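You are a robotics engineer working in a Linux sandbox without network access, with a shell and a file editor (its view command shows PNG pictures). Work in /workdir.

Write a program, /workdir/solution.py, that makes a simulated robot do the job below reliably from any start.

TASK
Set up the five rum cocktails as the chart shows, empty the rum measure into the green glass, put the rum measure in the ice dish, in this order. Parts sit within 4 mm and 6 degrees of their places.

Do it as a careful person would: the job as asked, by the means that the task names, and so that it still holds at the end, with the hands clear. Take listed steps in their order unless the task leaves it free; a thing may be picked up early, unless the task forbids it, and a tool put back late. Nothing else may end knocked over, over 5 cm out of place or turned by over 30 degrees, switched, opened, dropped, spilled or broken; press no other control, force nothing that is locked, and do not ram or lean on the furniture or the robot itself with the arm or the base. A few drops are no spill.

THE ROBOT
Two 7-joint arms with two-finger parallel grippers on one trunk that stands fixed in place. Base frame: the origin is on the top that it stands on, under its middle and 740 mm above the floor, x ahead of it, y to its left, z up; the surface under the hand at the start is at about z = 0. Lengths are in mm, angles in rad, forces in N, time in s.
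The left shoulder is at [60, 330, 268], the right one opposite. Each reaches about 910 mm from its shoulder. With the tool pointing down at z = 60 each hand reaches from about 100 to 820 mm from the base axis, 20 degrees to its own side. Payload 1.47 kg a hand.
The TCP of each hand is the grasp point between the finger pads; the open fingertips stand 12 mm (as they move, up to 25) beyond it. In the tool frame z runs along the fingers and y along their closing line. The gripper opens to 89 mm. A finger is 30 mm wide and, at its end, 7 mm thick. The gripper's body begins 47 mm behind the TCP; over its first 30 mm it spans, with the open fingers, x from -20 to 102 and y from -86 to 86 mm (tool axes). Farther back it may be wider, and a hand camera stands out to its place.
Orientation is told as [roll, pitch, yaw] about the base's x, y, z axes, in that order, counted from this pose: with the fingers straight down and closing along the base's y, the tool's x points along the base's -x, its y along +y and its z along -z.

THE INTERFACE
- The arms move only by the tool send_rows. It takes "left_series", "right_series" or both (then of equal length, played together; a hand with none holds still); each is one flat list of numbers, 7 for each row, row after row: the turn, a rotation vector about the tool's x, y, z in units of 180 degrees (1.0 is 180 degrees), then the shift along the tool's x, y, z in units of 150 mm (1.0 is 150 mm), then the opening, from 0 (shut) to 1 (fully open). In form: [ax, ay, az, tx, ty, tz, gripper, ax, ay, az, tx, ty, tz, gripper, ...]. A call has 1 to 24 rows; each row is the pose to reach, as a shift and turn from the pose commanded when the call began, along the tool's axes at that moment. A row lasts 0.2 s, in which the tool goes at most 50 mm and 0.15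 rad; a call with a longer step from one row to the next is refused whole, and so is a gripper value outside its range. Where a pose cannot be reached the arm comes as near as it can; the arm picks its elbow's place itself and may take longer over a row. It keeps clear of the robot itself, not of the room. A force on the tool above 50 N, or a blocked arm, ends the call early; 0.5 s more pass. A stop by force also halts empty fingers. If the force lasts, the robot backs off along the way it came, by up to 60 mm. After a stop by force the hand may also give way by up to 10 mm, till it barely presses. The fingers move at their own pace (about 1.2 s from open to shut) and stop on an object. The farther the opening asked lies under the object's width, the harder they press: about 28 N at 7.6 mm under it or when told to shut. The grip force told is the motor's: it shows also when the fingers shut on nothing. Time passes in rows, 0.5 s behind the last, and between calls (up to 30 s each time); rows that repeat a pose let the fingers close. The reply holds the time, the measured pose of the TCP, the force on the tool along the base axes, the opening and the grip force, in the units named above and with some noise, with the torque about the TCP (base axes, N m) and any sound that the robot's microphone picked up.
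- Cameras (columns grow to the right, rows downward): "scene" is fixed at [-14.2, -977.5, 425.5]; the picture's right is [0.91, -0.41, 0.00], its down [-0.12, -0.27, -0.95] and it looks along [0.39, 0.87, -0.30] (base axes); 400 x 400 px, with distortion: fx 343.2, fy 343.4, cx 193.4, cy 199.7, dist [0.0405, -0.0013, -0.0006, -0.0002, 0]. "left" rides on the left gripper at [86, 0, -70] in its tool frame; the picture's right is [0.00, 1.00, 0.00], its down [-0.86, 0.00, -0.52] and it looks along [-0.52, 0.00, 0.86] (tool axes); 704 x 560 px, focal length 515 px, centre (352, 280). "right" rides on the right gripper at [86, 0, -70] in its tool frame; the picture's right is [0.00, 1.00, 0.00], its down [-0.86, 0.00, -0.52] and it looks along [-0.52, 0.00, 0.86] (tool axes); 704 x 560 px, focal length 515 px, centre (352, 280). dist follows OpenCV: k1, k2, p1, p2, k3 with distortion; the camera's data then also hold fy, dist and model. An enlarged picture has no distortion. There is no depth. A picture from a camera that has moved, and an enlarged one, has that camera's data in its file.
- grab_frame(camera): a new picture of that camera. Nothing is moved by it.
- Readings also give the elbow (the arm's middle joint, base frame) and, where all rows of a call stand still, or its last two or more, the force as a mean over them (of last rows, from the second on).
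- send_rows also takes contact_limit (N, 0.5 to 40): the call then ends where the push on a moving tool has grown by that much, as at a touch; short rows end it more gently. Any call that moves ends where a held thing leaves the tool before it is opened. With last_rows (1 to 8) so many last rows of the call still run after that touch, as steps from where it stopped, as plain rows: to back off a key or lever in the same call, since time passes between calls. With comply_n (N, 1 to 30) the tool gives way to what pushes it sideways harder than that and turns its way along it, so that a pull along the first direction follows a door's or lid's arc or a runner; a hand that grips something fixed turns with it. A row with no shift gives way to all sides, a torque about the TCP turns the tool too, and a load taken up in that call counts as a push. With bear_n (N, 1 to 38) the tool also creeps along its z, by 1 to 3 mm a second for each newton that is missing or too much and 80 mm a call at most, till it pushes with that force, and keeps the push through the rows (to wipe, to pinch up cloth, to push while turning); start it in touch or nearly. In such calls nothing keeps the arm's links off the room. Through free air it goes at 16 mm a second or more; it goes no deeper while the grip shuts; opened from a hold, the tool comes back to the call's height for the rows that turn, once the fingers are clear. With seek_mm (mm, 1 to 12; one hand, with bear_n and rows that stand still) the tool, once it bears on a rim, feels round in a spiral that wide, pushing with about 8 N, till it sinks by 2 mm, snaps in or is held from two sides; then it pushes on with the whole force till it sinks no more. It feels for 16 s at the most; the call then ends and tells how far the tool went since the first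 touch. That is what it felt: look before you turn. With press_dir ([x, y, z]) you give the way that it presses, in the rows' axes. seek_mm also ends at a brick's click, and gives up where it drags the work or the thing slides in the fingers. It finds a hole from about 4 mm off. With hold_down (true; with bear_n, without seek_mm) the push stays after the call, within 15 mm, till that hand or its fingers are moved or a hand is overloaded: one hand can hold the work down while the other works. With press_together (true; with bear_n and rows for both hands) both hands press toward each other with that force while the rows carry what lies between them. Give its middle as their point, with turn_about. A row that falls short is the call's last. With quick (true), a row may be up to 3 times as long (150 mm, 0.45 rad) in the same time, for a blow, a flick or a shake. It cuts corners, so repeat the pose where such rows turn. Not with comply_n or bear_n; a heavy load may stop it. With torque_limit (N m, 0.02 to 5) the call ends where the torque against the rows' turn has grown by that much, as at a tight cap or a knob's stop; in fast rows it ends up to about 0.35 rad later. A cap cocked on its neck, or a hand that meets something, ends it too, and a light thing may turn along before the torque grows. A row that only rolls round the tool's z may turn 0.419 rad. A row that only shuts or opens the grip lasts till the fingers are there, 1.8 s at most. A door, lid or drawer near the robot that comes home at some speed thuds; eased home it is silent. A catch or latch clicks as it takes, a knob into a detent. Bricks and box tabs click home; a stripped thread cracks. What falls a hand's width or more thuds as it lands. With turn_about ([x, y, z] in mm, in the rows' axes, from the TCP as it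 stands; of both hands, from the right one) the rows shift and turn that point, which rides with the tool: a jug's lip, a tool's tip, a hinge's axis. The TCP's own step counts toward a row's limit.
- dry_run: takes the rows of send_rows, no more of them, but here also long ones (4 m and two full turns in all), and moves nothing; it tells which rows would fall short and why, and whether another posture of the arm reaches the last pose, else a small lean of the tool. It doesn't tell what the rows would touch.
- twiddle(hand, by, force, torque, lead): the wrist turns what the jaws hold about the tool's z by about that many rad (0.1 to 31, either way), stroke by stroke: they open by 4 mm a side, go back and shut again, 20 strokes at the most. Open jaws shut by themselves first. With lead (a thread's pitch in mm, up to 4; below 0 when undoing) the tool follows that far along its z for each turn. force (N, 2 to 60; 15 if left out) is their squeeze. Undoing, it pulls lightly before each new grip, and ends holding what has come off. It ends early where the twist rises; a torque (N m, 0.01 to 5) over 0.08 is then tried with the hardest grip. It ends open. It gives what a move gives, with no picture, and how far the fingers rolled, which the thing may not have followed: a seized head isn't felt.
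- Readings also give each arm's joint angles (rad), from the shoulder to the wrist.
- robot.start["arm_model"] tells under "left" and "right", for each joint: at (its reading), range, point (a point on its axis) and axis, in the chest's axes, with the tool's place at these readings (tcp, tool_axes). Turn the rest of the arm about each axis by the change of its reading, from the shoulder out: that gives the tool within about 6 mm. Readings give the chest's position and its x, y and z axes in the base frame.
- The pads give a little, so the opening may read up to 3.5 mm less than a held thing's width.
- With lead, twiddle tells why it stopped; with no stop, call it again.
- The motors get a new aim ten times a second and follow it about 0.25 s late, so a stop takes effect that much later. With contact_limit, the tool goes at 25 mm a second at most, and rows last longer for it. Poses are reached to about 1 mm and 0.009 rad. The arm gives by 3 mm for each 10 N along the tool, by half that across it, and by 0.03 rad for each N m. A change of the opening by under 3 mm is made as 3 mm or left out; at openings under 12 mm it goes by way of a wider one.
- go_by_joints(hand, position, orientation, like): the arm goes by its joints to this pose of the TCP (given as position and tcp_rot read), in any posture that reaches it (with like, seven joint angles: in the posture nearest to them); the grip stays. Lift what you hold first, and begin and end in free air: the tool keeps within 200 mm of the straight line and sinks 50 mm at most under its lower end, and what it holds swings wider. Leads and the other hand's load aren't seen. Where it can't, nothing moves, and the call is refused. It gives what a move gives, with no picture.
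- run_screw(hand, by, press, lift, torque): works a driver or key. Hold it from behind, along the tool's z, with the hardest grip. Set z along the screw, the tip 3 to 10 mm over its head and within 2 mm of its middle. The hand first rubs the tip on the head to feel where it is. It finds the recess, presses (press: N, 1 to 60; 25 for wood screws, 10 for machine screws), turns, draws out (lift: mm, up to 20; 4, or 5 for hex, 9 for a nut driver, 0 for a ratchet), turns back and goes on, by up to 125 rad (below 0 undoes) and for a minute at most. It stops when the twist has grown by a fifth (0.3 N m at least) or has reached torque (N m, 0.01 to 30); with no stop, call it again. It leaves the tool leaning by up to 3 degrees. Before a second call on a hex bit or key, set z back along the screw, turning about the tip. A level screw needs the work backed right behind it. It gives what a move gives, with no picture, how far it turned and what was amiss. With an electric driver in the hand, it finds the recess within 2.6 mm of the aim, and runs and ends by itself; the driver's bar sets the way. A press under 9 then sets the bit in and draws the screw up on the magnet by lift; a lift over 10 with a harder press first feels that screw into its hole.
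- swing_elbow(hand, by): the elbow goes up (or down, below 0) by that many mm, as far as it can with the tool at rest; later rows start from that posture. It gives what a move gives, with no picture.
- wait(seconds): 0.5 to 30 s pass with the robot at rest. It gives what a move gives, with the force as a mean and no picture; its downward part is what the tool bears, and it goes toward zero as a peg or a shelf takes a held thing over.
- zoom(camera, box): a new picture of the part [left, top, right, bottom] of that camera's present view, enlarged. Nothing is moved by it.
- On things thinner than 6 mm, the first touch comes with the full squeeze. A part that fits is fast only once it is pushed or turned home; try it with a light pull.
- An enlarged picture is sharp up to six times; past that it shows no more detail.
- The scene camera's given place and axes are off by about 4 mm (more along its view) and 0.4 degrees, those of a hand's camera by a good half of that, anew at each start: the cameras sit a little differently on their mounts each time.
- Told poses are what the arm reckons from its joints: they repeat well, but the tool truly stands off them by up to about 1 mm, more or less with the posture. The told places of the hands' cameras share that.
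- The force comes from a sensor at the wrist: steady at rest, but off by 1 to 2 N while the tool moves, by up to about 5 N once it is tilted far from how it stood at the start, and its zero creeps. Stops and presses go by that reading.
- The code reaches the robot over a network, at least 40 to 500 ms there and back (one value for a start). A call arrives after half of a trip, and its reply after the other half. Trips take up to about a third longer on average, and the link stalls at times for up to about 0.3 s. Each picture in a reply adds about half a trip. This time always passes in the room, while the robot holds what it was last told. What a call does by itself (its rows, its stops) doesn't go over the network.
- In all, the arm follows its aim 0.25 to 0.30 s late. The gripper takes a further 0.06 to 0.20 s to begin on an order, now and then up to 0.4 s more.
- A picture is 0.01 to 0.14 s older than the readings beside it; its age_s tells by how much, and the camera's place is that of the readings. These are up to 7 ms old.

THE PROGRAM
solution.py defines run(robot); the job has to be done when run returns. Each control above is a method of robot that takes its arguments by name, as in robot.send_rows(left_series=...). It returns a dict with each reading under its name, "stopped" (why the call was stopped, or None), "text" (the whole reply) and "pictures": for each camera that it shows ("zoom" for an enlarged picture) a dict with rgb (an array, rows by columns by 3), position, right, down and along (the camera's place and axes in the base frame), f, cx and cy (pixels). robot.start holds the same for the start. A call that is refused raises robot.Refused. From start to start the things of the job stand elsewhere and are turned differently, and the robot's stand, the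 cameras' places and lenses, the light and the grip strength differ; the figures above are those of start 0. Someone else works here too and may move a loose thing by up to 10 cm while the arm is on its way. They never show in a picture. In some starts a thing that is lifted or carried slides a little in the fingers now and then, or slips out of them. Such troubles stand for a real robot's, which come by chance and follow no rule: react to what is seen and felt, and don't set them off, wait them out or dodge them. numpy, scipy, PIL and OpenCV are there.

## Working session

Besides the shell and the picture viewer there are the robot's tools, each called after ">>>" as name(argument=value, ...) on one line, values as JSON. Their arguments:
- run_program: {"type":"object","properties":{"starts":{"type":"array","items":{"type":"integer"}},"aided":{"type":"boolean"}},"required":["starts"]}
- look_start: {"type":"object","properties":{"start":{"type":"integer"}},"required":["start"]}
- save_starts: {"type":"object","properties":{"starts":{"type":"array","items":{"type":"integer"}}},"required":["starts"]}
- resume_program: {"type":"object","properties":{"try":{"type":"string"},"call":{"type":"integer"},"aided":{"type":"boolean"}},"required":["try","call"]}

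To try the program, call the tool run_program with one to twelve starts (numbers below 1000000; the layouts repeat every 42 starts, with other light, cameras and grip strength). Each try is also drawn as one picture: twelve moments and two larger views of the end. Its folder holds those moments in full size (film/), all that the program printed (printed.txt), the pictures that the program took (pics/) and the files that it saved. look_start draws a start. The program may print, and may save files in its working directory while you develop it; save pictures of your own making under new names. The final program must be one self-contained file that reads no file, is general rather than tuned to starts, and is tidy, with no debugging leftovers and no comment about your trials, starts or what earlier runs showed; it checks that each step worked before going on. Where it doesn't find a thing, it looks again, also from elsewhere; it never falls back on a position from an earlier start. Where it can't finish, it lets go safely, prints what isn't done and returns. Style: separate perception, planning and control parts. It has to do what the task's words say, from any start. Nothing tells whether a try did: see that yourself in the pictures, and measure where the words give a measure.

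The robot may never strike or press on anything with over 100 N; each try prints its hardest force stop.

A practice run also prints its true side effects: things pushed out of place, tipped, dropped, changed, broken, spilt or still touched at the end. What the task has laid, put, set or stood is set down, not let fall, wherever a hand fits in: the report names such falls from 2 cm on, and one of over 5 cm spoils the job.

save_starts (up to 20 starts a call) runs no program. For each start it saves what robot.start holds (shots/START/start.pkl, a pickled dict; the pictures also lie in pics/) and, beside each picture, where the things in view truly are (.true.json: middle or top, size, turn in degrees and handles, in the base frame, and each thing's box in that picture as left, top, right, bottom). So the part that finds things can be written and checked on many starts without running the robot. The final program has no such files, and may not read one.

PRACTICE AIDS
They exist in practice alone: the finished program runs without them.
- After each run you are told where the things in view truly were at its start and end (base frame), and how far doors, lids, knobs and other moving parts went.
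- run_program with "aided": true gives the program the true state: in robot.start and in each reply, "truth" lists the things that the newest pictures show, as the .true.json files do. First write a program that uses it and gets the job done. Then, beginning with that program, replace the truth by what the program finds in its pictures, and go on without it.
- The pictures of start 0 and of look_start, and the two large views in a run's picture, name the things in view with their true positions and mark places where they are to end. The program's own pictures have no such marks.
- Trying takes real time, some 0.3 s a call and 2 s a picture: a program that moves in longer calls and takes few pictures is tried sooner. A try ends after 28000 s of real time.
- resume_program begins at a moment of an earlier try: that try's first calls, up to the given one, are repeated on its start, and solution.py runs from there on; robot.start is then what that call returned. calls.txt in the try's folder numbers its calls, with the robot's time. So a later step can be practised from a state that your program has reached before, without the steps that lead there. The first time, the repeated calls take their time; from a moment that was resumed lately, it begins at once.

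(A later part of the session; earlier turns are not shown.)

```bash
cd /workdir && cat src/3_planning.py
```

```text
# ======================================================================================
# Planning
# ======================================================================================

CARRY_HEIGHT = 190.0  # of the TCP; what hangs from the hand then clears every garnish
ANY_HEADING = tuple(np.radians(np.arange(0, 360, 15)))
RIGHTING_TILTS = (1.1, 0.95, 1.25, 0.8, 1.4, -0.8, -0.65)  # these can stand a lying vessel up
POUR_PATH = (  # the tip in degrees, and how far the lip is inside and above the glass's rim
    (22, 11, 42), (32, 12, 30), (45, 13, 20),
    (60, 14, 16), (75, 15, 14), (90, 17, 14), (105, 20, 14),
)


class Arm:
    """The kinematics of one arm, for judging poses before the robot is asked about them."""

    def __init__(self, model, chest):
        self.rest = np.array(model["at"])
        self.low, self.high = np.array(model["range"]).T
        self.low[[3, 5]] = 0.72, 0.3  # the elbow is not to stretch, nor the wrist to flip over
        self.points = np.array(model["point"]) + chest
        self.axes = np.array(model["axis"])
        self.tcp = np.array(model["tcp"]) + chest
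        self.tool = np.array(model["tool_axes"]).T
        self.shoulder = self.points[0]
        self.swing_sense, self.roll_sense = np.sign(self.axes[[0, 6], 2])

    def azimuth(self, place):
        return np.arctan2(place[1] - self.shoulder[1], place[0] - self.shoulder[0])

    def twist(self, pose):
        """The heading against the arm's own direction: 0 in the middle of the wrist's range."""
        return wrap(pose.heading - self.azimuth(pose.place) - np.pi)

    def forward(self, joints):
        """Joint points, joint axes, TCP and tool axes for many postures at once."""
        turn, shift = np.tile(np.eye(3), (len(joints), 1, 1)), np.zeros((len(joints), 3))
        points, axes = [], []
        for point, axis, angles in zip(self.points, self.axes, (joints - self.rest).T):
            points.append(turn @ point + shift)
            axes.append(turn @ axis)
            turn = turn @ Rotation.from_rotvec(angles[:, None] * axis).as_matrix()
            shift = points[-1] - turn @ point
        return np.stack(points, 1), np.stack(axes, 1), turn @ self.tcp + shift, turn @ self.tool

    def postures(self, poses):
        """Elbow-up postures for the poses, and how much room (rad) each leaves to the limits."""
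        places, tools = np.array([p.place for p in poses]), np.array([p.axes for p in poses])
        joints = np.tile([0.0, -0.2, 0.0, 1.9, 0.0, 1.4, 0.0], (len(poses), 1))
        joints[:, 0] = [self.swing_sense * self.azimuth(place) for place in places]
        joints[:, 6] = [self.roll_sense * self.twist(pose) for pose in poses]
        for step in range(36):
            points, axes, tcp, tool = self.forward(joints)
            turn = Rotation.from_matrix(tools @ tool.transpose(0, 2, 1)).as_rotvec()
            error = np.hstack([(places - tcp) / 300, turn])[..., None]
            jacobian = np.concatenate([np.cross(axes, tcp[:, None] - points) / 300, axes], 2)
            inverse = jacobian @ np.linalg.inv(
                jacobian.transpose(0, 2, 1) @ jacobian + 1e-3 * np.eye(6))
            pull = (joints * [0, 0, -0.4, 0, -0.1, 0, 0])[..., None] * (step < 28)
            change = (inverse @ (error - jacobian.transpose(0, 2, 1) @ pull) + pull)[..., 0]
            joints += change / np.maximum(1, np.abs(change).max(1, keepdims=True) / 0.3)
        slack = np.minimum(joints - self.low, self.high - joints).min(1)
        return joints, np.where(np.abs(error).max((1, 2)) < 0.01, slack, -1.0)

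    def link_spheres(self, joints):
        """Spheres (x, y, z, radius) along the forearm and the wrist."""
        points = self.forward(joints)[0]
        elbow, wrist, flange = points[:, 3], points[:, 5], points[:, 6]
        middles = [wrist + (elbow - wrist) * share for share in (0, 0.2, 0.4, 0.7)]
        middles = np.stack(middles + [(wrist + flange) / 2], 1)
        return np.concatenate([middles, np.full(middles.shape[:2] + (1,), 55.0)], 2)


def hand_spheres(opening):
    """Spheres (x, y, z, radius) in the tool's axes that fill the hand at this opening."""
    tip, half = tip_reach(opening), opening / 2
    spheres = [(90, 0, -81, 19), (58, 0, -106, 9), (0, 0, -180, 42), (0, 0, -225, 48)]
    for side in (-1, 1):
        spheres += [(x, side * (half + 3.5), tip - 3.5, 3.5) for x in (-12, 0, 12)]
        spheres += [(x, side * (half + 6.5), tip - back, 6.5)
                    for x in (-9, 9) for back in (16, 27, 38)]
        spheres += [(0, side * (half + 12), tip - 48, 11), (0, side * (half + 26), tip - 60, 9),
                    (0, side * (half * 0.8 + 43), tip - 76, 10)]
        spheres += [(0, side * 27, -70, 27), (0, side * 20, -102, 33), (0, side * 14, -132, 37)]
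    return np.array(spheres, float)


def spheres_at(poses, spheres):
    middles = np.array([spheres[:, :3] @ pose.axes.T + pose.place for pose in poses])
    return np.concatenate([middles, np.broadcast_to(spheres[:, 3:], (*middles.shape[:2], 1))], 2)


def block_gap(blocks, spheres):
    """The least distance to upright blocks for each set of spheres (sets, spheres, 4).

    A block is x, y, yaw, half length, half width, corner radius and the height of its top.
    """
    x, y, yaw, half_x, half_y, corner, top = np.reshape(blocks, (-1, 7)).T
    dx, dy, z = spheres[..., :1] - x, spheres[..., 1:2] - y, spheres[..., 2:3]
    out_x = np.abs(dx * np.cos(yaw) + dy * np.sin(yaw)) - half_x
    out_y = np.abs(dy * np.cos(yaw) - dx * np.sin(yaw)) - half_y
    aside = np.hypot(np.maximum(out_x, 0), np.maximum(out_y, 0)) - corner
    gaps = np.where((aside > 0) & (z > top), np.hypot(aside, z - top), np.maximum(aside, z - top))
    return (gaps - spheres[..., 3:]).min((1, 2), initial=1000.0)


def trunk_gap(arm, spheres, own_radius):
    """The gap to the middle post and the arms' columns, with the margins that the robot keeps."""
    x, y, _ = arm.shoulder
    return block_gap([(x, y, 0, 0, 0, own_radius, 330), (x, -y, 0, 0, 0, 97, 350),
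                      (0, 0, 0, 0, 0, 60, 110), (-20, 0, 0, 0, 0, own_radius - 35, 800)], spheres)


class Room:
    """What must not be touched: the things on the counter, the counter and the charts."""

    def __init__(self, world, without=()):
        self.blocks = [(*thing.middle[:2], thing.yaw, *thing.outline) for thing in world.things
                       if thing not in without]
        # The charts lean back from behind everything that stands on the counter.
        self.chart_foot = max([CHART_FOOT] + [
            thing.middle[0] + (18 + 25 * abs(np.cos(thing.yaw)) if thing.lean else 35)
            for thing in world.things])

    def gap(self, spheres):
        x, z, radius = spheres[..., 0], spheres[..., 2], spheres[..., 3]
        chart = (self.chart_foot - x) * np.cos(CHART_LEAN) + z * np.sin(CHART_LEAN)
        fixed = np.minimum(np.maximum(chart, z - CHART_HEIGHT), z + 10) - radius
        return np.minimum(block_gap(self.blocks, spheres), fixed.min(1))


@dataclass
class Way:
    """One way to do a stage of a step: the poses that it passes, and how good it is."""

    poses: list
    merit: float = 0.0


def rank(arm, room, candidates, opening, load=None):
    """The candidates (lists of poses of one length) that are in reach and clear, best first."""
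    poses = [pose for candidate in candidates for pose in candidate]
    if not poses:
        return []
    joints, slack = arm.postures(poses)
    hand, links = spheres_at(poses, hand_spheres(opening)), arm.link_spheres(joints)
    gap = np.minimum(room.gap(hand), room.gap(links) / 2)
    if load is not None:
        gap = np.minimum(gap, room.gap(spheres_at(poses, load)))
    trunk = np.minimum(trunk_gap(arm, hand, 85), trunk_gap(arm, links, 45))
    twist = np.abs([arm.twist(pose) for pose in poses])
    bend = np.abs(joints[:, [2, 4]]).sum(1)
    gap, slack, trunk = (np.reshape(v, (len(candidates), -1)).min(1) for v in (gap, slack, trunk))
    twist, bend = (np.reshape(v, (len(candidates), -1)).max(1) for v in (twist, bend))
    merit = (np.minimum(gap / 10, 1) + np.minimum(slack, 0.5) + np.minimum(trunk / 25, 1)
             - 0.05 * twist - 0.1 * bend)
    good = (gap >= 2) & (slack > -0.03) & (trunk > -15) & (twist < 3.0)
    return sorted((Way(candidates[k], merit[k]) for k in np.flatnonzero(good)),
                  key=lambda way: -way.merit)


@dataclass(frozen=True)
class Hold:
    """How a kind of thing is held."""

    width: float  # of the thing between the fingers
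    opening: float  # on the way to it
    squeezes: tuple  # the openings to ask for, the gentlest first
    height: float  # of the grip over the thing's foot
    depth: float  # how far beyond the TCP the grip is
    turns: tuple  # the headings that suit the thing, against its own yaw
    tilts: tuple  # the tilts that may be used while the thing is upright, the best first
    lead: float = 0.0  # how far the grip moves to the fingers' lower corner for each rad of tilt

    def foot(self, tilt):
        """Where the thing's foot is in the tool's axes."""
        return [-self.lead * tilt, 0, self.depth] - aimed(0, tilt).axes[2] * self.height


def hold_for(shape):
    leans = (0.0, 0.25, -0.25, 0.45, -0.45, 0.65, -0.65)
    if shape in FRUIT_SIZES:  # barely squeezed: fruit is soft
        return Hold(FRUIT_THICKNESS, 18.0, (6.3, 6.15, 6.0), FRUIT_SIZES[shape][1] - 14,
                    tip_reach(FRUIT_THICKNESS), (0, np.pi), leans)
    if shape == "ice":  # by its top edge: the fingers do not fit into a glass with it
        return Hold(ICE_SIDE, 46.0, (26.0,), ICE_SIDE - 7, tip_reach(ICE_SIDE), ANY_HEADING[::6],
                    leans, 12.0)
    aslant = (*RIGHTING_TILTS, 1.55, -1.55, -1.75, 1.75, -1.3, -1.95)
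    return {
        "glass": Hold(57.0, 76.0, (50.0,), 62.0, 0.0, ANY_HEADING, (0.0, 0.3, 0.6, -0.3, 0.85)),
        # The hand leans against the way that the measure will be tipped.
        "measure": Hold(42.0, 66.0, (36.0,), 40.0, 0.0, ANY_HEADING, (0.95, 1.1, 0.8, -0.65, -0.8)),
        "lying glass": Hold(55.5, 69.0, (47.0,), 48.0, 6.0, ANY_HEADING, aslant),
        "lying measure": Hold(40.0, 56.0, (33.0,), 36.0, 13.0, ANY_HEADING, aslant),
    }[shape]


def over_lying(thing, tilt):
    """The aim of a hand on a lying vessel that has this tilt once the vessel is upright."""
    return aimed(thing.yaw + np.pi * (tilt > 0), tilt - np.sign(tilt) * thing.lean)


def from_above(pose):
    """The poses on the way straight down to a pose."""
    return [pose.raised_to(max(CARRY_HEIGHT, pose.place[2] + 35)), pose.shifted(35 * UP), pose]


def ways_to(arm, room, hold, tilt, foot, yaw):
    """The ways down to where a thing held so has its foot here and is turned by yaw."""
    poses = [aimed(yaw + turn, tilt).bringing(hold.foot(tilt), foot) for turn in hold.turns]
    return rank(arm, room, [from_above(pose) for pose in poses], hold.opening)


def ways_onto(arm, room, hold, tilt, thing):
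    """The ways down to a thing, be it standing or lying."""
    if not thing.lean:
        return ways_to(arm, room, hold, tilt, thing.foot, thing.yaw)
    pose = over_lying(thing, tilt).bringing(hold.foot(tilt), thing.foot)
    return rank(arm, room, [from_above(pose)], hold.opening)


def ways_to_look(arm, room, point, distance, tilt, headings):
    """The ways to hold the camera so that it has a point in the middle of its picture."""
    ahead = CAMERA_PLACE + distance * np.array([-np.sin(CAMERA_SLANT), 0, np.cos(CAMERA_SLANT)])
    poses = [aimed(heading, tilt).bringing(ahead, point) for heading in headings]
    return rank(arm, room, [[pose] for pose in poses if pose.place[2] > CARRY_HEIGHT], FULL_OPENING)


def hovering(pose, opening, top):
    """The pose straight over another one at which all of the hand is just clear of a height."""
    spheres = spheres_at([pose], hand_spheres(opening))[0]
    return pose.shifted((top + 12 - (spheres[:, 2] - spheres[:, 3]).min()) * UP)


def ice_release(glass, tilt):
    """Where the foot of a held ice block is when the fingers are just over the glass's rim."""
    hold = hold_for("ice")
    corner = (FINGER_WIDTH / 2 - hold.lead * abs(tilt)) * np.sin(abs(tilt))
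    return glass.foot + (GLASS_HEIGHT + 1.5 + corner - hold.height) * UP


def fruit_seat(glass, kind, yaw):
    """Where the foot of a piece of fruit is when its slit sits on the glass's rim."""
    return glass.foot + SLIT_RADIUS * bearing(yaw) + (GLASS_HEIGHT - FRUIT_SIZES[kind][2]) * UP


class Groping:
    """Where to aim next while a thing keeps landing on the edge of its seat. The seat lies at
    one of the offsets, likely a small one, and takes the thing from up to `play` away."""

    def __init__(self, offsets, play):
        self.offsets = offsets
        self.chances = np.exp(-0.5 * (np.linalg.norm(offsets, axis=1) / 1.4) ** 2)
        self.takes = np.exp(-(np.linalg.norm(offsets[:, None] - offsets, axis=2) / play) ** 4)

    def aim(self):
        return self.offsets[np.argmax(self.takes @ self.chances)]

    def missed(self, landing):
        nearest = np.argmin(np.linalg.norm(self.offsets - landing, axis=1))
        self.chances *= 1 - 0.9 * self.takes[nearest]


def pouring(foot, level, onward, glass):
    """Poses that tip the held measure toward `onward` over a glass, its lip coming down as it tips.

    `foot` is the measure's, in the tool's axes; in the pose `level` it stands upright.
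    """
    lip = foot + level.axes.T @ (MEASURE_RADIUS * onward + MEASURE_HEIGHT * UP)
    poses = []
    for tip, inside, above in POUR_PATH:
        turn = Rotation.from_rotvec(np.radians(tip) * np.cross(UP, onward)).as_matrix()
        spot = glass.foot + (inside - RIM_RADIUS) * onward + (GLASS_HEIGHT + above) * UP
        poses.append(Pose.of(spot, turn @ level.axes).bringing(lip, spot))
    return [poses[0].raised_to(max(CARRY_HEIGHT, poses[0].place[2]))] + poses


def ways_to_pour(arm, room, hold, tilt, glass):
    """The hand swings over from the tilt that it has. Tipping a little askew, it passes
    beside the upright, which helps near a column."""
    foot, level = hold.foot(tilt), aimed(0, tilt).axes
    load = [(*(foot + level.T @ [*(radius - 5) * bearing(angle)[:2], z]), 5)
            for radius, z in ((MEASURE_FOOT_RADIUS, 4), (19, 28), (MEASURE_RADIUS, 52))
            for angle in ANY_HEADING[::3]]
    spheres = np.vstack([hand_spheres(hold.width), load])
    ways = []
    for skew in (0, 0.3, -0.3, 0.55, -0.55):
        candidates = []
        for heading in ANY_HEADING:
            onward = -np.sign(tilt) * bearing(heading + skew)
            poses = pouring(foot, aimed(heading, tilt), onward, glass)
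            lift = max(8 - room.gap(spheres_at(poses, spheres)).min(), 0)
            if lift < 16:
                candidates.append([pose.shifted(lift * UP) for pose in poses])
        for way in rank(arm, room, candidates, hold.width, np.array(load)):
            ways.append(Way(way.poses, way.merit - 0.5 * abs(skew)))
    return sorted(ways, key=lambda way: -way.merit)


@dataclass
class Plan:
    """Which thing to take, with which arm and how, and the ways for each stage from the pick on."""

    arm: Arm
    thing: Thing
    hold: Hold
    tilt: float
    ways: list

    @property
    def merit(self):
        detour = self.thing.lean != 0 and self.tilt not in RIGHTING_TILTS
        cost = abs(abs(self.tilt) - self.hold.tilts[0]) + detour
        return min(stage[0].merit for stage in self.ways) - cost


def plans_for(arms, world, things, stages):
    """The plans for taking one of the things that leave all the later stages in reach too.
    A stage maps an arm, a room, a hold and a tilt to ways."""
    hold, plans = hold_for(things[0].shape), []
    for tilt, thing, arm in product(hold.tilts, things, arms):
        room = Room(world, [thing])
        ways = [ways_onto(arm, room, hold, tilt, thing)]
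        for stage in stages:
            ways.append(ways[-1] and stage(arm, room, hold, tilt))
        if all(ways):
            plans.append(Plan(arm, thing, hold, tilt, ways))
    return plans


def resting_places(world, thing, tilt, near):
    """How a held thing may be set down: as it stood, else on one of the nearest free spots. A
    lying vessel is stood up; if the hold does not allow that, it is laid with room for another."""
    others = [other for other in world.things if other is not thing]
    room = 55 if not thing.lean else 75
    spots = box(np.arange(250, 460, 25), np.arange(-600, 610, 25), (0,))
    spots = sorted((spot for spot in spots if all(other.gap_to(spot) > room for other in others)),
                   key=lambda spot: level_distance(spot, near) + 3 * abs(spot[0] - 350))
    standing = [replace(thing, foot=spot, lean=0.0) for spot in spots[:24:3]]
    if not thing.lean:
        return [thing, *standing]
    if min(RIGHTING_TILTS) - 0.1 < tilt < max(RIGHTING_TILTS) + 0.1:
        return standing
    lying = [replace(spot, yaw=yaw).fallen_over()
             for spot in standing[:4] for yaw in np.radians([180, 135, 225, 90, 270])]
    return [replace(laid, foot=laid.foot + at_height(laid.foot - laid.middle, 0)) for laid in lying]


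def sweep(arm, start, goal, start_twist=None, count=12):
    """Poses between two poses that keep the wrist in its range and the hand off its own column."""
    start_twist = arm.twist(start) if start_twist is None else start_twist
    keep_off = min(290.0, *(level_distance(end.place, arm.shoulder) for end in (start, goal)))
    poses = []
    for share in np.arange(1, count + 1) / count:
        place = start.place + share * (goal.place - start.place)
        short = keep_off - level_distance(place, arm.shoulder)
        place = place + max(short, 0) * bearing(arm.azimuth(place))
        twist = start_twist + share * (arm.twist(goal) - start_twist)
        lean = (start.angles + share * (goal.angles - start.angles))[1:]
        poses.append(Pose(place, arm.azimuth(place) + np.pi + twist, *lean))
    return poses


def routes(arm, room, start, start_twist, goal, opening):
    """Yield the routes from one pose to another that are clear and in reach, each with what
    speaks against it: the direct one, then some that turn the hand in the open."""
    def margins(poses):
        hand = spheres_at(poses, hand_spheres(opening))
        gap = np.minimum(room.gap(hand), trunk_gap(arm, hand, 85) + 15)
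        return gap.min(), arm.postures(poses)[1].min()

    def turning_at(place):
        facing = arm.azimuth(place) + np.pi
        first = replace(start, place=place, heading=facing + np.clip(start_twist, -3, 3))
        second = replace(first, heading=facing + arm.twist(goal))
        return (sweep(arm, start, first, start_twist, 6) + sweep(arm, first, second, count=8)
                + sweep(arm, second, goal, count=6))

    end_gap, end_slack = margins([start, goal])
    enough = min(15.0, end_gap - 1)
    height = max(start.place[2], goal.place[2])
    for rise, share in [(0, None), *product((0, 130, 260), (0.5, 0.0, 1.0))]:
        if share is None:
            route, cost = sweep(arm, start, goal, start_twist), 0.0
        else:
            y = start.place[1] + share * (goal.place[1] - start.place[1])
            route, cost = turning_at(np.array([370.0, y, height + rise])), 0.2 + rise / 600
        gap, slack = margins(route)
        if gap >= min(enough, 0) and slack > min(end_slack, 0) - 0.1:
            yield route, cost + max(enough - gap, 0) / 10


def approaches(arm, room, start, start_twist, ways, opening):
    """Pairs of one of the best ways and a route to its first pose, the best first."""
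    found = []
    for way in ways[:10]:
        options = routes(arm, room, start, start_twist, way.poses[0], opening)
        for route, cost in islice(options, 3):
            found.append((cost - way.merit, way, route))
    return [(way, route) for _, way, route in sorted(found, key=lambda entry: entry[0])]
```

```bash
cd /workdir && cat src/4_control.py src/9_dev.py
```

```text
# ======================================================================================
# Control
# ======================================================================================

ROWS_PER_CALL = 24
TOUCHED = "as much as was asked"  # in the reply to a call that ended at its contact limit
PARKED_JOINTS = (0.43, -1.13, -0.92, 1.96, -0.88, 1.92, 0.87)  # elbow back and out of the way
GENTLY = dict(step=18.0, turn=0.09)


class Hand:
    """One arm with its gripper and camera. It tracks the pose that it last commanded."""

    def __init__(self, robot, side):
        self.robot, self.side = robot, side
        self.arm = Arm(robot.start["arm_model"][side], np.array(robot.start["chest position"]))
        self.outward = np.sign(self.arm.shoulder[1])
        self.opening = FULL_OPENING
        self.parked = False
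        self.accept(robot.start)
        picture = robot.start["pictures"][side]
        self.told_camera = self.camera = Camera.as_told(picture, self.place, self.axes)
        self.finger_pictures = [picture["rgb"]]

    # ---- readings

    def accept(self, reading):
        """Take the measured pose for the commanded one."""
        self.reading = reading
        self.aim_place, self.aim_axes = self.place, self.axes

    def read(self, name):
        return np.array(self.reading[f"{self.side}_{name}"], float)

    @property
    def place(self):
        return self.read("position")

    @property
    def axes(self):
        return Rotation.from_euler("xyz", self.read("tcp_rot")).as_matrix() @ TOOL_DOWN

    @property
    def pose(self):
        """The commanded pose."""
        return Pose.of(self.aim_place, self.aim_axes)

    @property
    def twist(self):
        """Arm.twist of the present pose, on the side of the range where the wrist really is."""
        roll = self.arm.roll_sense * self.read("joint angles")[6]
        return roll + wrap(self.arm.twist(self.pose) - roll)

    def in_tool(self, point):
        return self.axes.T @ (point - self.place)

    def in_base(self, tool_point):
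        return self.place + self.axes @ tool_point

    def rest(self, seconds=0.5):
        self.reading = self.robot.wait(seconds=seconds)

    def look(self):
        """Take a picture. The first few that show the fingers wide open calibrate the camera."""
        rgb = self.robot.grab_frame(camera=self.side)["pictures"][self.side]["rgb"]
        if self.read("width") > FULL_OPENING - 0.5 and len(self.finger_pictures) < 6:
            self.finger_pictures.append(rgb)
            self.camera = calibrated(self.told_camera, self.finger_pictures) or self.camera
        view = View(rgb, self.camera, self.place, self.axes)
        view.hide_fingers(float(self.read("width")))
        return view

    # ---- moves

    def series(self, poses):
        """The rows for the poses. Their turns run on smoothly past half a turn."""
        rows, last = [], np.zeros(3)
        for pose in poses:
            turn = Rotation.from_matrix(self.aim_axes.T @ pose.axes).as_rotvec() / np.pi
            other = turn - 2 * turn / max(np.linalg.norm(turn), 1e-9)
            last = min((turn, other), key=lambda vector: np.linalg.norm(vector - last))
            shift = self.aim_axes.T @ (pose.place - self.aim_place) / 150
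            rows += [*last, *shift, self.opening / FULL_OPENING]
        return {f"{self.side}_series": [float(value) for value in rows]}

    def can_follow(self, route, then=()):
        """Ask the robot whether a route, thinned out to fit a call, and more poses are in reach."""
        stride = -(-len(route) // (ROWS_PER_CALL - len(then)))
        try:
            reply = self.robot.dry_run(**self.series([*route[::-stride][::-1], *then]))
        except self.robot.Refused:
            return False
        return "fall short" not in reply["text"]

    def send(self, poses, **options):
        """Send one call. Returns whether it was ended by the touch that was asked for."""
        start, goal = self.aim_place, poses[-1]
        self.parked = False
        self.reading = self.robot.send_rows(**self.series(poses), **options)
        why = self.reading["stopped"]
        if not why and np.linalg.norm(self.place - goal.place) < 10:
            self.aim_place, self.aim_axes = goal.place, goal.axes
            return False
        if why and TOUCHED in why:
            line = (goal.place - start) / max(np.linalg.norm(goal.place - start), 1e-6)
            self.aim_place = start + line * (line @ (self.place - start))
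            if not np.allclose(goal.axes, self.aim_axes, atol=0.01):
                self.aim_axes = self.axes
            return True
        self.accept(self.reading)
        raise Trouble(why or f"the {self.side} arm fell short")

    def follow(self, poses, step=40.0, turn=0.13, **options):
        """Pass through the poses, easing in and out, by at most `step` mm and `turn` rad a row."""
        path = np.array([[*pose.place, *pose.angles] for pose in [self.pose, *poses]])
        path[:, 3] = np.unwrap(path[:, 3])
        legs = np.diff(path, axis=0)
        effort = np.max([np.linalg.norm(legs[:, :3], axis=1) / step,
                         np.abs(legs[:, 3:]) @ [1, 0.5, 0.5] / turn,
                         np.linalg.norm(legs[:, 3:], axis=1) / turn], 0)
        clock = np.concatenate([[0], np.cumsum(effort + 1e-9)])
        calls = int(clock[-1] // (ROWS_PER_CALL - 4)) + 1
        span = clock[-1] / calls
        pace = np.array([0.4, *np.ones(int(np.ceil(max(span - 0.8, 0)))), 0.4, 0])
        for call in range(calls):
            moments = span * (call + np.cumsum(pace) / pace.sum())
            rows = np.stack([np.interp(moments, clock, column) for column in path.T], 1)
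            if self.send([Pose(row[:3], *row[3:]) for row in rows], **options):
                return True
        return False

    def shift(self, by, **options):
        return self.follow([self.pose.shifted(by)], **options)

    def rise(self, height=CARRY_HEIGHT, **options):
        if self.aim_place[2] < height - 1:
            self.follow([self.pose.raised_to(height)], **options)

    def lower(self, by, limit, step=4.0):
        """Go down until the push grows by `limit`. Returns whether something was touched."""
        return self.shift(-by * UP, step=step, contact_limit=limit)

    def settle(self, tool_point, target, within):
        """Correct the arm's small following error until a point of the tool is at the target.

        The joints ignore very small steps, so each correction is made with a little hop.
        `within` holds the tolerances along the heading, across it and in height.
        """
        frame = np.array([bearing(self.pose.heading), bearing(self.pose.heading + np.pi / 2), UP])
        for attempt in range(8):
            error = target - self.in_base(tool_point)
            if np.all(np.abs(frame @ error) < np.multiply(within, 1 + 0.1 * attempt)):
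                break
            goal = self.pose.shifted(error * (1.0 if np.linalg.norm(error) > 1.2 else 0.7))
            self.send([goal.shifted(3 * UP), goal, goal, goal])

    def set_opening(self, opening):
        self.opening = opening
        self.send([self.pose])

    def holds(self, width):
        return self.read("finger_force") > 1.0 and abs(self.read("width") - width) < 4.0

    # ---- getting about

    def find_route(self, ways, room):
        """The best of the ways that the robot agrees to, and the route to it."""
        options = approaches(self.arm, room, self.pose, self.twist, ways, self.opening)
        for way, route in options[:16]:
            if self.can_follow(route, way.poses[1:] + [way.poses[-1].shifted(-6 * UP)]):
                return way, route
        return None, None

    def travel(self, ways, room, **speed):
        """Go to the first pose of one of the ways. Returns that way's poses, or None."""
        self.rise(**speed)
        way, route = self.find_route(ways, room)
        if way:
            self.follow(route, **speed)
        return way and way.poses

    def go_by_joints(self, pose, like):
        """Go to a pose with the tool straight down, in a posture like this one."""
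        try:
            self.accept(self.robot.go_by_joints(
                hand=self.side, position=[float(value) for value in pose.place],
                orientation=[0.0, 0.0, float(wrap(pose.heading))], like=[float(v) for v in like]))
        except self.robot.Refused:
            return False
        return not self.reading["stopped"]

    def swing(self, pose, like, room):
        """Swing the empty hand by the joints; that is done high up and away from the charts."""
        self.rise()
        x, y, z = self.aim_place
        if z > 300 and x < 420 and self.go_by_joints(pose, like):
            return True
        for place in np.array([(np.clip(x, 330, 400), y, 330), (370, self.outward * 200, 330),
                               (350, self.outward * 450, 360)]):
            heading = self.arm.azimuth(place) + np.pi + np.clip(self.twist, -2.6, 2.6)
            if self.travel([Way([Pose(place, heading)])], room) and self.go_by_joints(pose, like):
                return True
        return False

    def park(self, room):
        if not self.parked:
            spot = Pose(np.array([160.0, self.outward * 700, 340.0]), -self.outward * 1.8)
            self.parked = self.swing(spot, PARKED_JOINTS, room)
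            print("park refused") if not self.parked else 0  #dev

    def get_ready(self, room):
        """Come over the counter, with the elbow up."""
        if self.parked or abs(self.read("joint angles")[2]) > 0.9:
            place = np.array([350.0, self.outward * 130, 320.0])
            pose = Pose(place, self.arm.azimuth(place) + np.pi)
            self.swing(pose, self.arm.postures([pose])[0][0], room)
            self.parked = False
        self.rise()


class Grasp:
    """A thing in a hand, or about to be."""

    def __init__(self, hand, plan):
        self.hand, self.thing, self.hold, self.tilt = hand, plan.thing, plan.hold, plan.tilt
        self.foot = plan.hold.foot(plan.tilt)  # of the thing, in the tool's axes
        self.ways = list(plan.ways)  # for each stage that is to come

    @property
    def axes(self):
        """The thing's axes in the tool's."""
        return aimed(0, self.tilt).axes.T

    def pose_for(self, foot, yaw=None):
        """The pose near the present one in which the thing stands upright with its foot here."""
        heading = self.hand.pose.heading
        if yaw is not None:
            heading += wrap(yaw - heading, self.hold.turns[1])
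        return aimed(heading, self.tilt).bringing(self.foot, foot)

    def pose_on(self, thing):
        """The pose near the present one that holds the thing where and as this one is."""
        if thing.lean:
            return over_lying(thing, self.tilt).bringing(self.foot, thing.foot)
        return self.pose_for(thing.foot, thing.yaw)

    def height_over(self, point):
        return self.hand.in_base(self.foot)[2] - point[2]

    def look(self):
        """A view that leaves out the held thing."""
        view = self.hand.look()
        body = self.foot + body_of(self.thing) @ self.axes.T
        view.hide(self.hand.place + body @ self.hand.axes.T)
        return view

    def inspect(self):
        """Look at a held glass or measure, and take note if it has slid in the fingers."""
        if self.thing.kind not in FLOORS or self.tilt < -1.0:  # no view into its mouth
            return None
        view = self.hand.look()
        fit = held_fit(view, self.thing.kind, self.foot, self.axes)
        foot = self.hand.in_tool(fit.origin) * [1, 0, 1]
        tilt = Pose.of(foot, fit.axes.T @ view.tool).tilt
        print("  held", self.axes.T @ (foot - self.foot), round(np.degrees(tilt - self.tilt), 1), f"s{fit.support:.2f}")  #dev
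        slid = np.linalg.norm(foot - self.foot) > 3 or abs(tilt - self.tilt) > 0.04
        if slid and fit.support > 0.35:
            self.foot, self.tilt = foot, tilt
            print("  SLID")  #dev
        return view, fit

    def move_to(self, foot):
        """Bring the thing's foot to a spot in the air. If it touches something, it has slid."""
        if self.hand.follow([self.pose_for(foot)], contact_limit=5):
            print("  BUMP", self.hand.in_base(self.foot) - foot)  #dev
            self.hand.shift(10 * UP)
            self.inspect()

    def turn(self, by):
        """Turn the thing where it stands."""
        pose = self.hand.pose
        turned = replace(pose, heading=pose.heading + by)
        foot = pose.place + pose.axes @ self.foot
        self.hand.follow([turned.bringing(self.foot, foot)], turn=0.03)

    def close(self):
        """Go down round the thing and grip it. Returns whether it is in the fingers."""
        hand, thing, hold = self.hand, self.thing, self.hold
        if hand.lower(self.height_over(thing.foot), 4):
            return False
        hand.settle(self.foot, thing.foot, (1.0, 0.6, 0.7))
        for squeeze in hold.squeezes:
            hand.set_opening(squeeze)
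            if hand.holds(hold.width):
                self.foot = hand.in_tool(thing.foot) * [1, 0, 1]
                return True
            hand.set_opening(hold.opening)
        return False

    def insert(self, seat, depth, groping, within, limit):
        """Lower the thing by `depth` till it rests in its seat, groping for that if need be."""
        hand = self.hand
        for _ in range(14):
            self.inspect()
            over = seat + groping.aim() + (depth + 3.5) * UP
            self.move_to(over)
            hand.settle(self.foot, over, within)
            above = hand.pose
            if hand.lower(6.5, 0.7 * limit, 0.55 * limit) and self.height_over(seat) > depth - 2:
                print("  missed", at_height(over - seat, 0), hand.in_base(self.foot) - seat)  #dev
                groping.missed(hand.in_base(self.foot) - seat)
            elif hand.lower(self.height_over(seat) + 5, limit, limit):
                print("  insert", at_height(over - seat, 0), hand.in_base(self.foot) - seat, hand.read("contact_force"))  #dev
                if self.height_over(seat) < depth / 2:
                    return
            else: print("  no touch")  #dev
            hand.follow([above], step=5)
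        raise Trouble(f"the {self.thing.name} does not go into its place")


# ---- development logging
import pickle as _pickle, time as _time, traceback as _tb, dataclasses as _dc, copy as _copy
_run = run
_RESUME = None
class _Log:
    def __init__(s, robot):
        s._r=robot; s.start=robot.start; s.Refused=robot.Refused; s.log=[]; s.n=0; s.t0=_time.time(); s.spent={}
    def __getattr__(s,name):
        def call(**kw):
            t=_time.time()
            try: r=getattr(s._r,name)(**kw)
            except s.Refused as x: print('REFUSED',name,str(x)[:150]); raise
            s.n+=1
            s.spent[name]=s.spent.get(name,0)+_time.time()-t
            e={k:v for k,v in r.items() if k not in('pictures','text')}
            e['call']=name; e['kw']=kw; e['n']=s.n
            e['stack']=[(f.name,f.lineno) for f in _tb.extract_stack() if 'solution' in f.filename][2:-1]
            if name=='dry_run' or r.get('stopped'): e['text']=r['text']
            e['pics']={c:{k:v for k,v in p.items() if k!='rgb'} for c,p in r.get('pictures',{}).items()}
            s.log.append(e)
            if r.get('stopped') and 'as much as was asked' not in r['stopped']: print('STOP',r['stopped'])
            for k in r:
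                if 'sound' in k or 'heard' in k or 'micro' in k: print('SOUND',k,r[k])
            if name=='dry_run' and 'short' in r['text']: print('DRY',r['text'][r['text'].find('('):][:70])
            return r
        return call
def _freeze(b):
    return dict(things=[_dc.asdict(t) for t in b.world.things],last={k:_dc.asdict(t) for k,t in b.world.last_seen.items()},poured=b.poured,
        hands=[dict(cam=_dc.asdict(h.camera),told=_dc.asdict(h.told_camera),**{k:getattr(h,k) for k in('opening','parked','aim_place','aim_axes')}) for h in b.hands])
def _thaw(b,res):
    b.world.things=[Thing(**t) for t in res['things']]; b.world.last_seen={k:Thing(**t) for k,t in res['last'].items()}; b.poured=res['poured']
    for h,d in zip(b.hands,res['hands']):
        h.camera=Camera(**d.pop('cam')); h.told_camera=Camera(**d.pop('told')); h.finger_pictures=[0]*9; h.__dict__.update(d)
def run(robot):
    import builtins,sys
    np.set_printoptions(precision=2,suppress=True)
    L=_Log(robot); out=[]; pr=builtins.print; points=[]; res=_pickle.loads(_RESUME) if _RESUME else None; live=[not res]
    if res:
        L.start={**res['start'],**robot.start}; L.n=res['n']
        L.start['pictures']={k:dict(rgb=0,position=np.zeros(3),right=UP,down=UP,along=UP,f=1,cx=0,cy=0) for k in('left','right')}
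    f=Bartender.attempt
    def g(self,step,*a):
        key=(step.__name__,a)
        if not live[0]:
            if key!=res['key']: return True
            live[0]=True; _thaw(self,res)
        points.append(_copy.deepcopy(dict(n=L.n,key=key,**_freeze(self))))
        print('==',key[0],*a[:1])
        return f(self,step,*a)
    Bartender.attempt=g
    builtins.print=lambda *a,**k: out.append(f'[{L.n}] '+' '.join(str(x) for x in a))
    try: _run(L)
    except Exception: out.append('EXC '+' < '.join(f'{f.name}:{f.lineno}' for f in _tb.extract_tb(sys.exc_info()[2])[:1:-1])[:300]+' '+repr(sys.exc_info()[1]))
    finally:
        builtins.print=pr
        out.append(f'real {_time.time()-L.t0:.0f}s '+str({k:round(v) for k,v in L.spent.items()}))
        open('log.txt','w').write('\n'.join(out)+'\n')
        print('\n'.join(o[:200] for o in [o for o in out[:-2] if 'Trouble' in o or 'STOP' in o][:3]+out[-2:-1]))
        _pickle.dump({'start':{k:v for k,v in L.start.items() if k!='pictures'},'log':L.log,'points':points},open('log.pkl','wb'))
_DROPS = None
_ONLY = None
def _sabotage():
    rng=[None]; count={}
    go=Bartender.go_on; ins=Grasp.insert; att=Bartender.attempt
    def drop(g,route):
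        h=g.hand
        w=h.opening; h.opening=min(g.hold.width+12,88); h.follow(route or [h.pose]*1); h.set_opening(h.opening); h.rest(0.5); h.rise(); h.set_opening(w)
        print('DROP',g.thing.name,h.in_base(g.foot)); raise Trouble('practice drop')
    def due(g):
        if rng[0] is None: rng[0]=np.random.default_rng(int(abs(g.hand.robot.start['left_position'][0])*10)+_DROPS.get('seed',0))
        n=g.thing.name
        if n not in count: count[n]=rng[0].random()<_DROPS.get(g.thing.kind,0) and rng[0].choice(['way','way','way','seat'] if g.thing.kind=='glass' else ['way'])
        return count[n]
    def go_on(self,g,**k):
        if self.grasp is g and not g.thing.lean and due(g)=='way' and (g.thing.kind!='measure' or self.poured):
            count[g.thing.name]=False
            way,route=g.hand.find_route(g.ways[0],Room(self.world,[g.thing]))
            k=int(rng[0].integers(1,len(route))); g.hand.follow(route[:k]); drop(g,route[k:k+1])
        return go(self,g,**k)
    def insert(g,*a):
        if due(g)=='seat':
            count[g.thing.name]=False; g.hand.shift(np.array([*rng[0].normal(0,6,2),rng[0].uniform(0,25)])); drop(g,None)
        return ins(g,*a)
    Bartender.go_on=go_on; Grasp.insert=insert
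    if _ONLY: Bartender.attempt=lambda self,step,*a: att(self,step,*a) if step.__name__ in _ONLY else True
if _DROPS: _sabotage()
_LOST = None
if _LOST:
    _thaw0=_thaw
    def _thaw(b,res):
        _thaw0(b,res); w=b.world
        t=min((t for t in w.things if t.name==_LOST[0] and not t.served),key=lambda t:level_distance(t.foot,_LOST[2]))
        t.foot=at_height(_LOST[1],w.floor_at(at_height(_LOST[1],0),45)); w.forget(t)
        for h in b.hands: h.accept(h.robot.start); h.parked=False
```

```bash
cd /workdir && cat src/5_job.py
```

```text
# ======================================================================================
# The job
# ======================================================================================

SURVEYS = (  # the spots of the left half over which the camera is held, and its height there
    ([(330, 70), (280, 270), (340, 470), (290, 660)], 520),
    ([(240, 100), (400, 200), (220, 420), (400, 560), (260, 700)], 440),
)
TRIES = 6


class Bartender:
    def __init__(self, robot):
        self.hands = [Hand(robot, "left"), Hand(robot, "right")]
        self.world = World()
        self.grasp = None  # of what is being carried
        self.poured = self.spilt = False
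        self.vain_searches = 0

    def make_ready(self, hand):
        """Get the other arm out of the way, and this one over the counter."""
        room = Room(self.world)
        for other in self.hands:
            if other is not hand:
                other.park(room)
        hand.get_ready(room)

    # ---- looking

    def look_at(self, point, distance, tilt=CAMERA_SLANT, headings=ANY_HEADING):
        """A view of a point by the hand on its side, else by the other; none if neither can.
        For a close view, the hand that is already over the counter comes first."""
        room, close = Room(self.world), distance < 300
        for hand in sorted(self.hands, key=lambda h: (close and h.parked, -h.outward * point[1])):
            ways = ways_to_look(hand.arm, room, point, distance, tilt, headings)
            if ways:
                self.make_ready(hand)
                hand.opening = FULL_OPENING
                if hand.travel(ways, room):
                    return [hand.look()]
        return []

    def look_around(self, near):
        """Yield sets of views with the area that they cover: first about a place, if one is
        given, then of the whole counter."""
        if near is not None:
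            spot = at_height(near, 0)
            views = self.look_at(spot, 430)
            yield views, (spot, 140.0)
            yield views + self.look_at(spot, 400, 0.2) + self.look_at(spot, 400, 0.9), (spot, 230.0)
        for spots, height in SURVEYS:
            views = []
            for side, (x, y) in product((1, -1), spots):
                spot = np.array([x, side * y, 0.0])
                views += self.look_at(spot, height, headings=[side * np.pi / 2])
            yield views, COUNTER

    def find(self, *names):
        """Make sure that it is known where the things of these names are."""
        world = self.world
        missing = world.lacks(names)
        if not missing:
            return
        if self.vain_searches >= 3:
            raise Trouble(f"the search for the {missing[0]} is given up")
        was = world.last_seen.get(missing[0]) or world.get(HOLDERS.get(missing[0]))
        for views, area in self.look_around(was and was.foot):
            if views:
                complete(world, views, area)
            print("found", "; ".join(f"{t.name} {t.foot[0]:.0f} {t.foot[1]:.0f} {np.degrees(t.yaw):.0f}" for t in world.things if not t.served))  #dev
            if len(views) > 1:
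                for name in world.lacks(names):
                    self.look_closer(find_fallen(world, views, area, name))
            if not world.lacks(names):
                return
        self.vain_searches += 1
        raise Trouble(f"there is no sign of the {' or the '.join(world.lacks(names))}")

    def look_closer(self, guesses):
        """Add to the world the first of the guesses that a close view bears out."""
        for guess in guesses:
            views = self.look_at(at_height(guess.middle, max(guess.outline[3], 60)), 245)
            if any(self.correct(view, guess) for view in views):
                self.world.add(guess)
                return

    def correct(self, view, thing):
        """Correct a thing's place by a close view. Returns whether the view shows it there."""
        if thing.kind == "board":
            for served in self.world.load_of(thing):
                view.hide(served.placed(body_of(served)))
        found = in_sight(view, thing) and locate(view, thing)
        if found:
            self.world.move(thing, found)
        return bool(found)

    def confirm(self, view, thing):
        """Like `correct`, but a thing that should show and does not has gone missing."""
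        seen = self.correct(view, thing)
        if not seen and in_sight(view, thing) and not dazzled(view, thing):
            self.world.forget(thing)
            raise Trouble(f"the {thing.name} is not where it was")
        print("  out of sight", thing.name) if not seen else 0  #dev
        return seen

    def check(self, hand, thing):
        """Make sure that a thing stands where it was let go, looking from elsewhere if need be."""
        if not self.correct(hand.look(), thing):
            middle = at_height(thing.middle, thing.outline[3])
            views = (view for tilt in (0.3, 0.0, 0.6) for view in self.look_at(middle, 260, tilt))
            if not any(self.correct(view, thing) for view in views):
                self.world.forget(thing)
                raise Trouble(f"the {thing.name} is not where it was let go")

    # ---- taking, carrying and setting down

    def arrange(self, things, stages):
        """The best plan that the robot agrees to, with its hand made ready."""
        hands = {hand.arm: hand for hand in self.hands}
        plans = plans_for(hands, self.world, things, stages)
        for plan in sorted(plans, key=lambda plan: 0.1 * hands[plan.arm].parked - plan.merit)[:10]:
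            hand, room = hands[plan.arm], Room(self.world, [plan.thing])
            self.make_ready(hand)
            if all(hand.find_route(ways, room)[0] for ways in plan.ways[::-1]):
                print("plan", hand.side, plan.tilt, round(plan.merit, 2))  #dev
                return Grasp(hand, plan)
        raise Trouble(f"neither hand can do it with the {things[0].name} where it is")

    def go_on(self, grasp, **speed):
        """Go to where the next stage begins, and return its poses."""
        poses = grasp.hand.travel(grasp.ways.pop(0), Room(self.world, [grasp.thing]), **speed)
        if not poses:
            raise Trouble(f"the {grasp.hand.side} hand finds no way")
        return poses

    def grip(self, things, stages=()):
        """Grip one of the things in a way that suits the stages that are to follow."""
        grasp = self.arrange(things, stages)
        hand, thing, opening = grasp.hand, grasp.thing, grasp.hold.opening
        hand.set_opening(opening)
        self.go_on(grasp)
        for decisive in (self.world.holder(thing) or thing, thing):
            view = hand.look()
            self.confirm(view, decisive)
            if decisive is not thing:
                self.correct(view, thing)
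            hand.follow([hovering(grasp.pose_on(thing), opening, thing.outline[3])])
        if not grasp.close():
            self.world.forget(thing)
            raise Trouble(f"the fingers do not get hold of the {thing.name}")
        self.grasp = grasp
        return grasp

    def take(self, things, stages, **speed):
        grasp = self.grip(things, stages)
        grasp.hand.shift(18 * UP, step=6)
        grasp.hand.rise(**speed)
        return grasp

    def bring(self, grasp, target, spot):
        """Carry the held thing to a spot over a target, looking at the target on the way down.
        `spot` is a function, as the target's place gets corrected."""
        self.go_on(grasp)
        grasp.inspect()
        seen = self.confirm(grasp.look(), target)
        grasp.move_to(spot())
        (self.correct if seen else self.confirm)(grasp.look(), target)

    def let_go(self, grasp, foot, opening, lift):
        """Open the fingers and draw them up and off the thing, which is now at `foot`."""
        grasp.hand.set_opening(opening)
        grasp.thing.foot, self.grasp = foot, None
        grasp.hand.shift(lift * UP, step=12)

    def put_back(self, grasp):
        """Set the held thing down on a resting place, or where it is if none is in reach."""
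        hand, thing, support = grasp.hand, grasp.thing, 0.0
        room = Room(self.world, [thing])
        hand.rise(**GENTLY)
        grasp.inspect()
        for goal in resting_places(self.world, thing, grasp.tilt, hand.place):
            ways = ways_onto(hand.arm, room, grasp.hold, grasp.tilt, goal)
            if hand.travel(ways, room, **GENTLY):
                hand.follow([grasp.pose_on(goal).shifted(30 * UP)], contact_limit=5)
                hand.settle(grasp.foot, goal.foot + 25 * UP, (0.5, 0.5, 2))
                thing.yaw, thing.lean, support = goal.yaw, goal.lean, goal.foot[2]
                break
        hand.lower(hand.in_base(grasp.foot)[2] + 20, 2, 3)
        self.let_go(grasp, at_height(hand.in_base(grasp.foot), support), grasp.hold.opening, 50)

    def stand_up(self, vessel):
        """Stand up a vessel that has fallen over; it may first have to be laid in the open."""
        for _ in range(3):
            if vessel.lean:
                grasp = self.take([vessel], [], **GENTLY)
                self.put_back(grasp)
                self.check(grasp.hand, vessel)
        if vessel.lean:
            raise Trouble(f"the {vessel.name} is still on its side")

    def recover(self):
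        """After a mishap, get the hands empty and up."""
        grasp = self.grasp
        if grasp and grasp.hand.holds(grasp.hold.width):
            self.put_back(grasp)
        elif grasp:
            thing, foot, self.grasp = grasp.thing, grasp.hand.in_base(grasp.foot), None
            thing.foot, thing.lean = at_height(foot, self.world.floor_at(foot, VESSEL_SIZE)), 0.0
            self.world.forget(thing)
            grasp.hand.rest(1.5)
            grasp.hand.look()  #dev
        for hand in self.hands:
            hand.rise()

    # ---- the steps

    def place_glass(self, colour):
        """Returns the glass, standing in its well."""
        world = self.world
        self.find(*STANDING)
        glass = world.get(f"{colour} glass")
        self.stand_up(glass)
        if not glass.served and level_distance(glass.foot, world.well(colour)) > 3.5:
            grasp = self.take([glass], [lambda *how: ways_to(*how, world.well(colour), 0)])
            self.bring(grasp, world.get("board"), lambda: world.well(colour) + 20 * UP)
            groping = Groping(box(*[np.linspace(-5, 5, 21)] * 2, (0,)), 1.2)
            grasp.insert(world.well(colour), BOARD_TOP - WELL_FLOOR, groping, (0.4, 0.4, 1.5), 3.0)
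            self.let_go(grasp, world.well(colour), 70, 55)
            self.check(grasp.hand, glass)
            if level_distance(glass.foot, world.well(colour)) > 3.5:
                raise Trouble(f"the {glass.name} is not in its well")
        glass.served = True
        return glass

    def lower_ice_into(self, glass, yaw):
        """Let a block go as deep in the glass as the fingers reach. Returns the block."""
        if not self.world.loose("ice"):
            raise Trouble("there is no ice left")
        grasp = self.take(self.world.loose("ice"), [lambda arm, room, hold, tilt: ways_to(
            arm, Room(self.world, [glass]), hold, tilt, ice_release(glass, tilt), yaw)])
        hand, block = grasp.hand, grasp.thing
        self.bring(grasp, glass, lambda: glass.foot + (GLASS_HEIGHT + 10) * UP)
        hand.settle(grasp.foot, glass.foot + (GLASS_HEIGHT + 7) * UP, (0.8, 0.8, 1.0))
        release = ice_release(glass, grasp.tilt)
        if hand.lower(grasp.height_over(release), 2, 3):
            print("  touched", hand.in_base(grasp.foot) - release)  #dev
            hand.shift(1.0 * UP)
        if grasp.height_over(release) > 9 or not hand.holds(ICE_SIDE):
            raise Trouble("the ice does not go into the glass")
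        self.let_go(grasp, glass.foot + GLASS_FLOOR * UP, 35, 45)
        block.yaw, block.served = yaw, True
        self.check(hand, block)
        return block

    def add_ice(self, colour, turn):
        """If the block has turned as it fell, its glass is turned to make up for that."""
        glass = self.place_glass(colour)
        self.find("ice")
        yaw = self.world.get("board").yaw + turn
        block = self.world.served_with(glass, "ice") or self.lower_ice_into(glass, yaw)
        for _ in range(2):
            for view in self.look_at(glass.foot + GLASS_HEIGHT * UP, 210):
                self.correct(view, block)
            error = wrap(yaw - block.yaw, np.pi / 2)
            if abs(error) < np.radians(3):
                break
            print("  TURN", np.degrees(error))  #dev
            grasp = self.grip([glass])
            grasp.turn(error)
            block.yaw = yaw
            self.let_go(grasp, glass.foot, 70, 75)

    def garnish(self, colour, kind):
        world, glass = self.world, self.place_glass(colour)
        self.find(kind)
        yaw, slit = world.get("board").yaw + FRUIT_BEARING, FRUIT_SIZES[kind][2]
        grasp = self.take(world.loose(kind), [lambda arm, room, hold, tilt: ways_to(
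            arm, Room(world, [glass]), hold, tilt, fruit_seat(glass, kind, yaw), yaw)])
        self.bring(grasp, glass, lambda: fruit_seat(glass, kind, yaw) + (slit + 9) * UP)
        seat, fruit = fruit_seat(glass, kind, yaw), grasp.thing
        groping = Groping(np.outer(np.linspace(-5, 5, 101), bearing(yaw)), 0.65)
        grasp.insert(seat, slit, groping, (0.3, 0.8, 1.0), 1.5)
        self.let_go(grasp, seat, grasp.hold.opening, 28)
        fruit.yaw, fruit.served = yaw, True
        self.check(grasp.hand, fruit)

    def pour(self, grasp, glass):
        hand, poses, was = grasp.hand, self.go_on(grasp, **GENTLY), glass.foot
        self.confirm(grasp.look(), glass)
        poses = [pose.shifted(glass.foot - was) for pose in poses[1:]]
        if not hand.can_follow(poses):
            raise Trouble(f"the {hand.side} hand cannot tip the measure there")
        hand.follow(poses[:1], **GENTLY)
        has_rum(v := hand.look(), held_fit(v, "measure", grasp.foot, grasp.axes))  #dev
        for seconds in (3, 6):
            hand.follow(poses[1:], step=6, turn=0.04)
            hand.rest(seconds)
            hand.follow(poses[-2::-1], step=15, turn=0.1)
            if not has_rum(*grasp.inspect()):
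                return
        raise Trouble("there is still rum in the measure")

    def add_rum(self):
        """Empty the measure into the green glass and set it in the middle of the dish."""
        world, glass = self.world, self.place_glass("green")
        dish, measure = world.get("dish"), world.get("measure")

        def floor():
            return dish.point(0, 0, DISH_FLOOR)

        if measure.lean and not self.poured:
            self.poured = self.spilt = True
        self.stand_up(measure)
        if not self.poured or level_distance(measure.foot, floor()) > 3:
            stages = [] if self.poured else [lambda *how: ways_to_pour(*how, glass)]
            stages.append(lambda *how: ways_to(*how, floor(), 0))
            grasp = self.take([measure], stages, **GENTLY)
            if not self.poured:
                self.pour(grasp, glass)
                self.poured = True
            self.bring(grasp, dish, lambda: floor() + 26 * UP)
            grasp.insert(floor(), 16, Groping(np.zeros((1, 3)), 1.0), (0.8, 0.8, 2), 2.5)
            self.let_go(grasp, floor(), grasp.hold.opening, 50)
            self.check(grasp.hand, measure)
            if level_distance(measure.foot, floor()) > 3:
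                raise Trouble("the measure is not in the middle of the dish")

    def stand_clear(self):
        for hand in self.hands:
            hand.park(Room(self.world))

    def attempt(self, step, *arguments):
        """Do a step, beginning it anew after a mishap. Returns whether it got done."""
        for _ in range(TRIES):
            try:
                self.recover()
                step(*arguments)
                return True
            except Trouble as trouble:
                print(f"Trouble: {trouble}.")
        return False

    def serve(self):
        """Do the rounds in order. A step that fails gets a second chance at its round's end,
        when what was in its way may be gone."""
        rounds = [
            [(f"put the {colour} glass on the board", self.place_glass, colour)
             for colour in COLOURS],
            [(f"put ice into the {colour} glass", self.add_ice, colour, turn)
             for colour, _, turn in CHART if turn is not None],
            [(f"put the {kind} on the {colour} glass", self.garnish, colour, kind)
             for colour, kind, _ in CHART],
            [("pour the rum and put the measure into the dish", self.add_rum)],
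        ]
        for steps in rounds:
            for _ in range(2):
                steps[:] = [step for step in steps if not self.attempt(*step[1:])]
            if steps:
                break
        self.attempt(self.stand_clear)
        undone = [step[0] for steps in rounds for step in steps]
        undone += ["get the rum into the green glass: it was spilt"] * self.spilt
        print("Not done: " + "; ".join(undone) if undone else "All done.")


def run(robot):
    Bartender(robot).serve()
```

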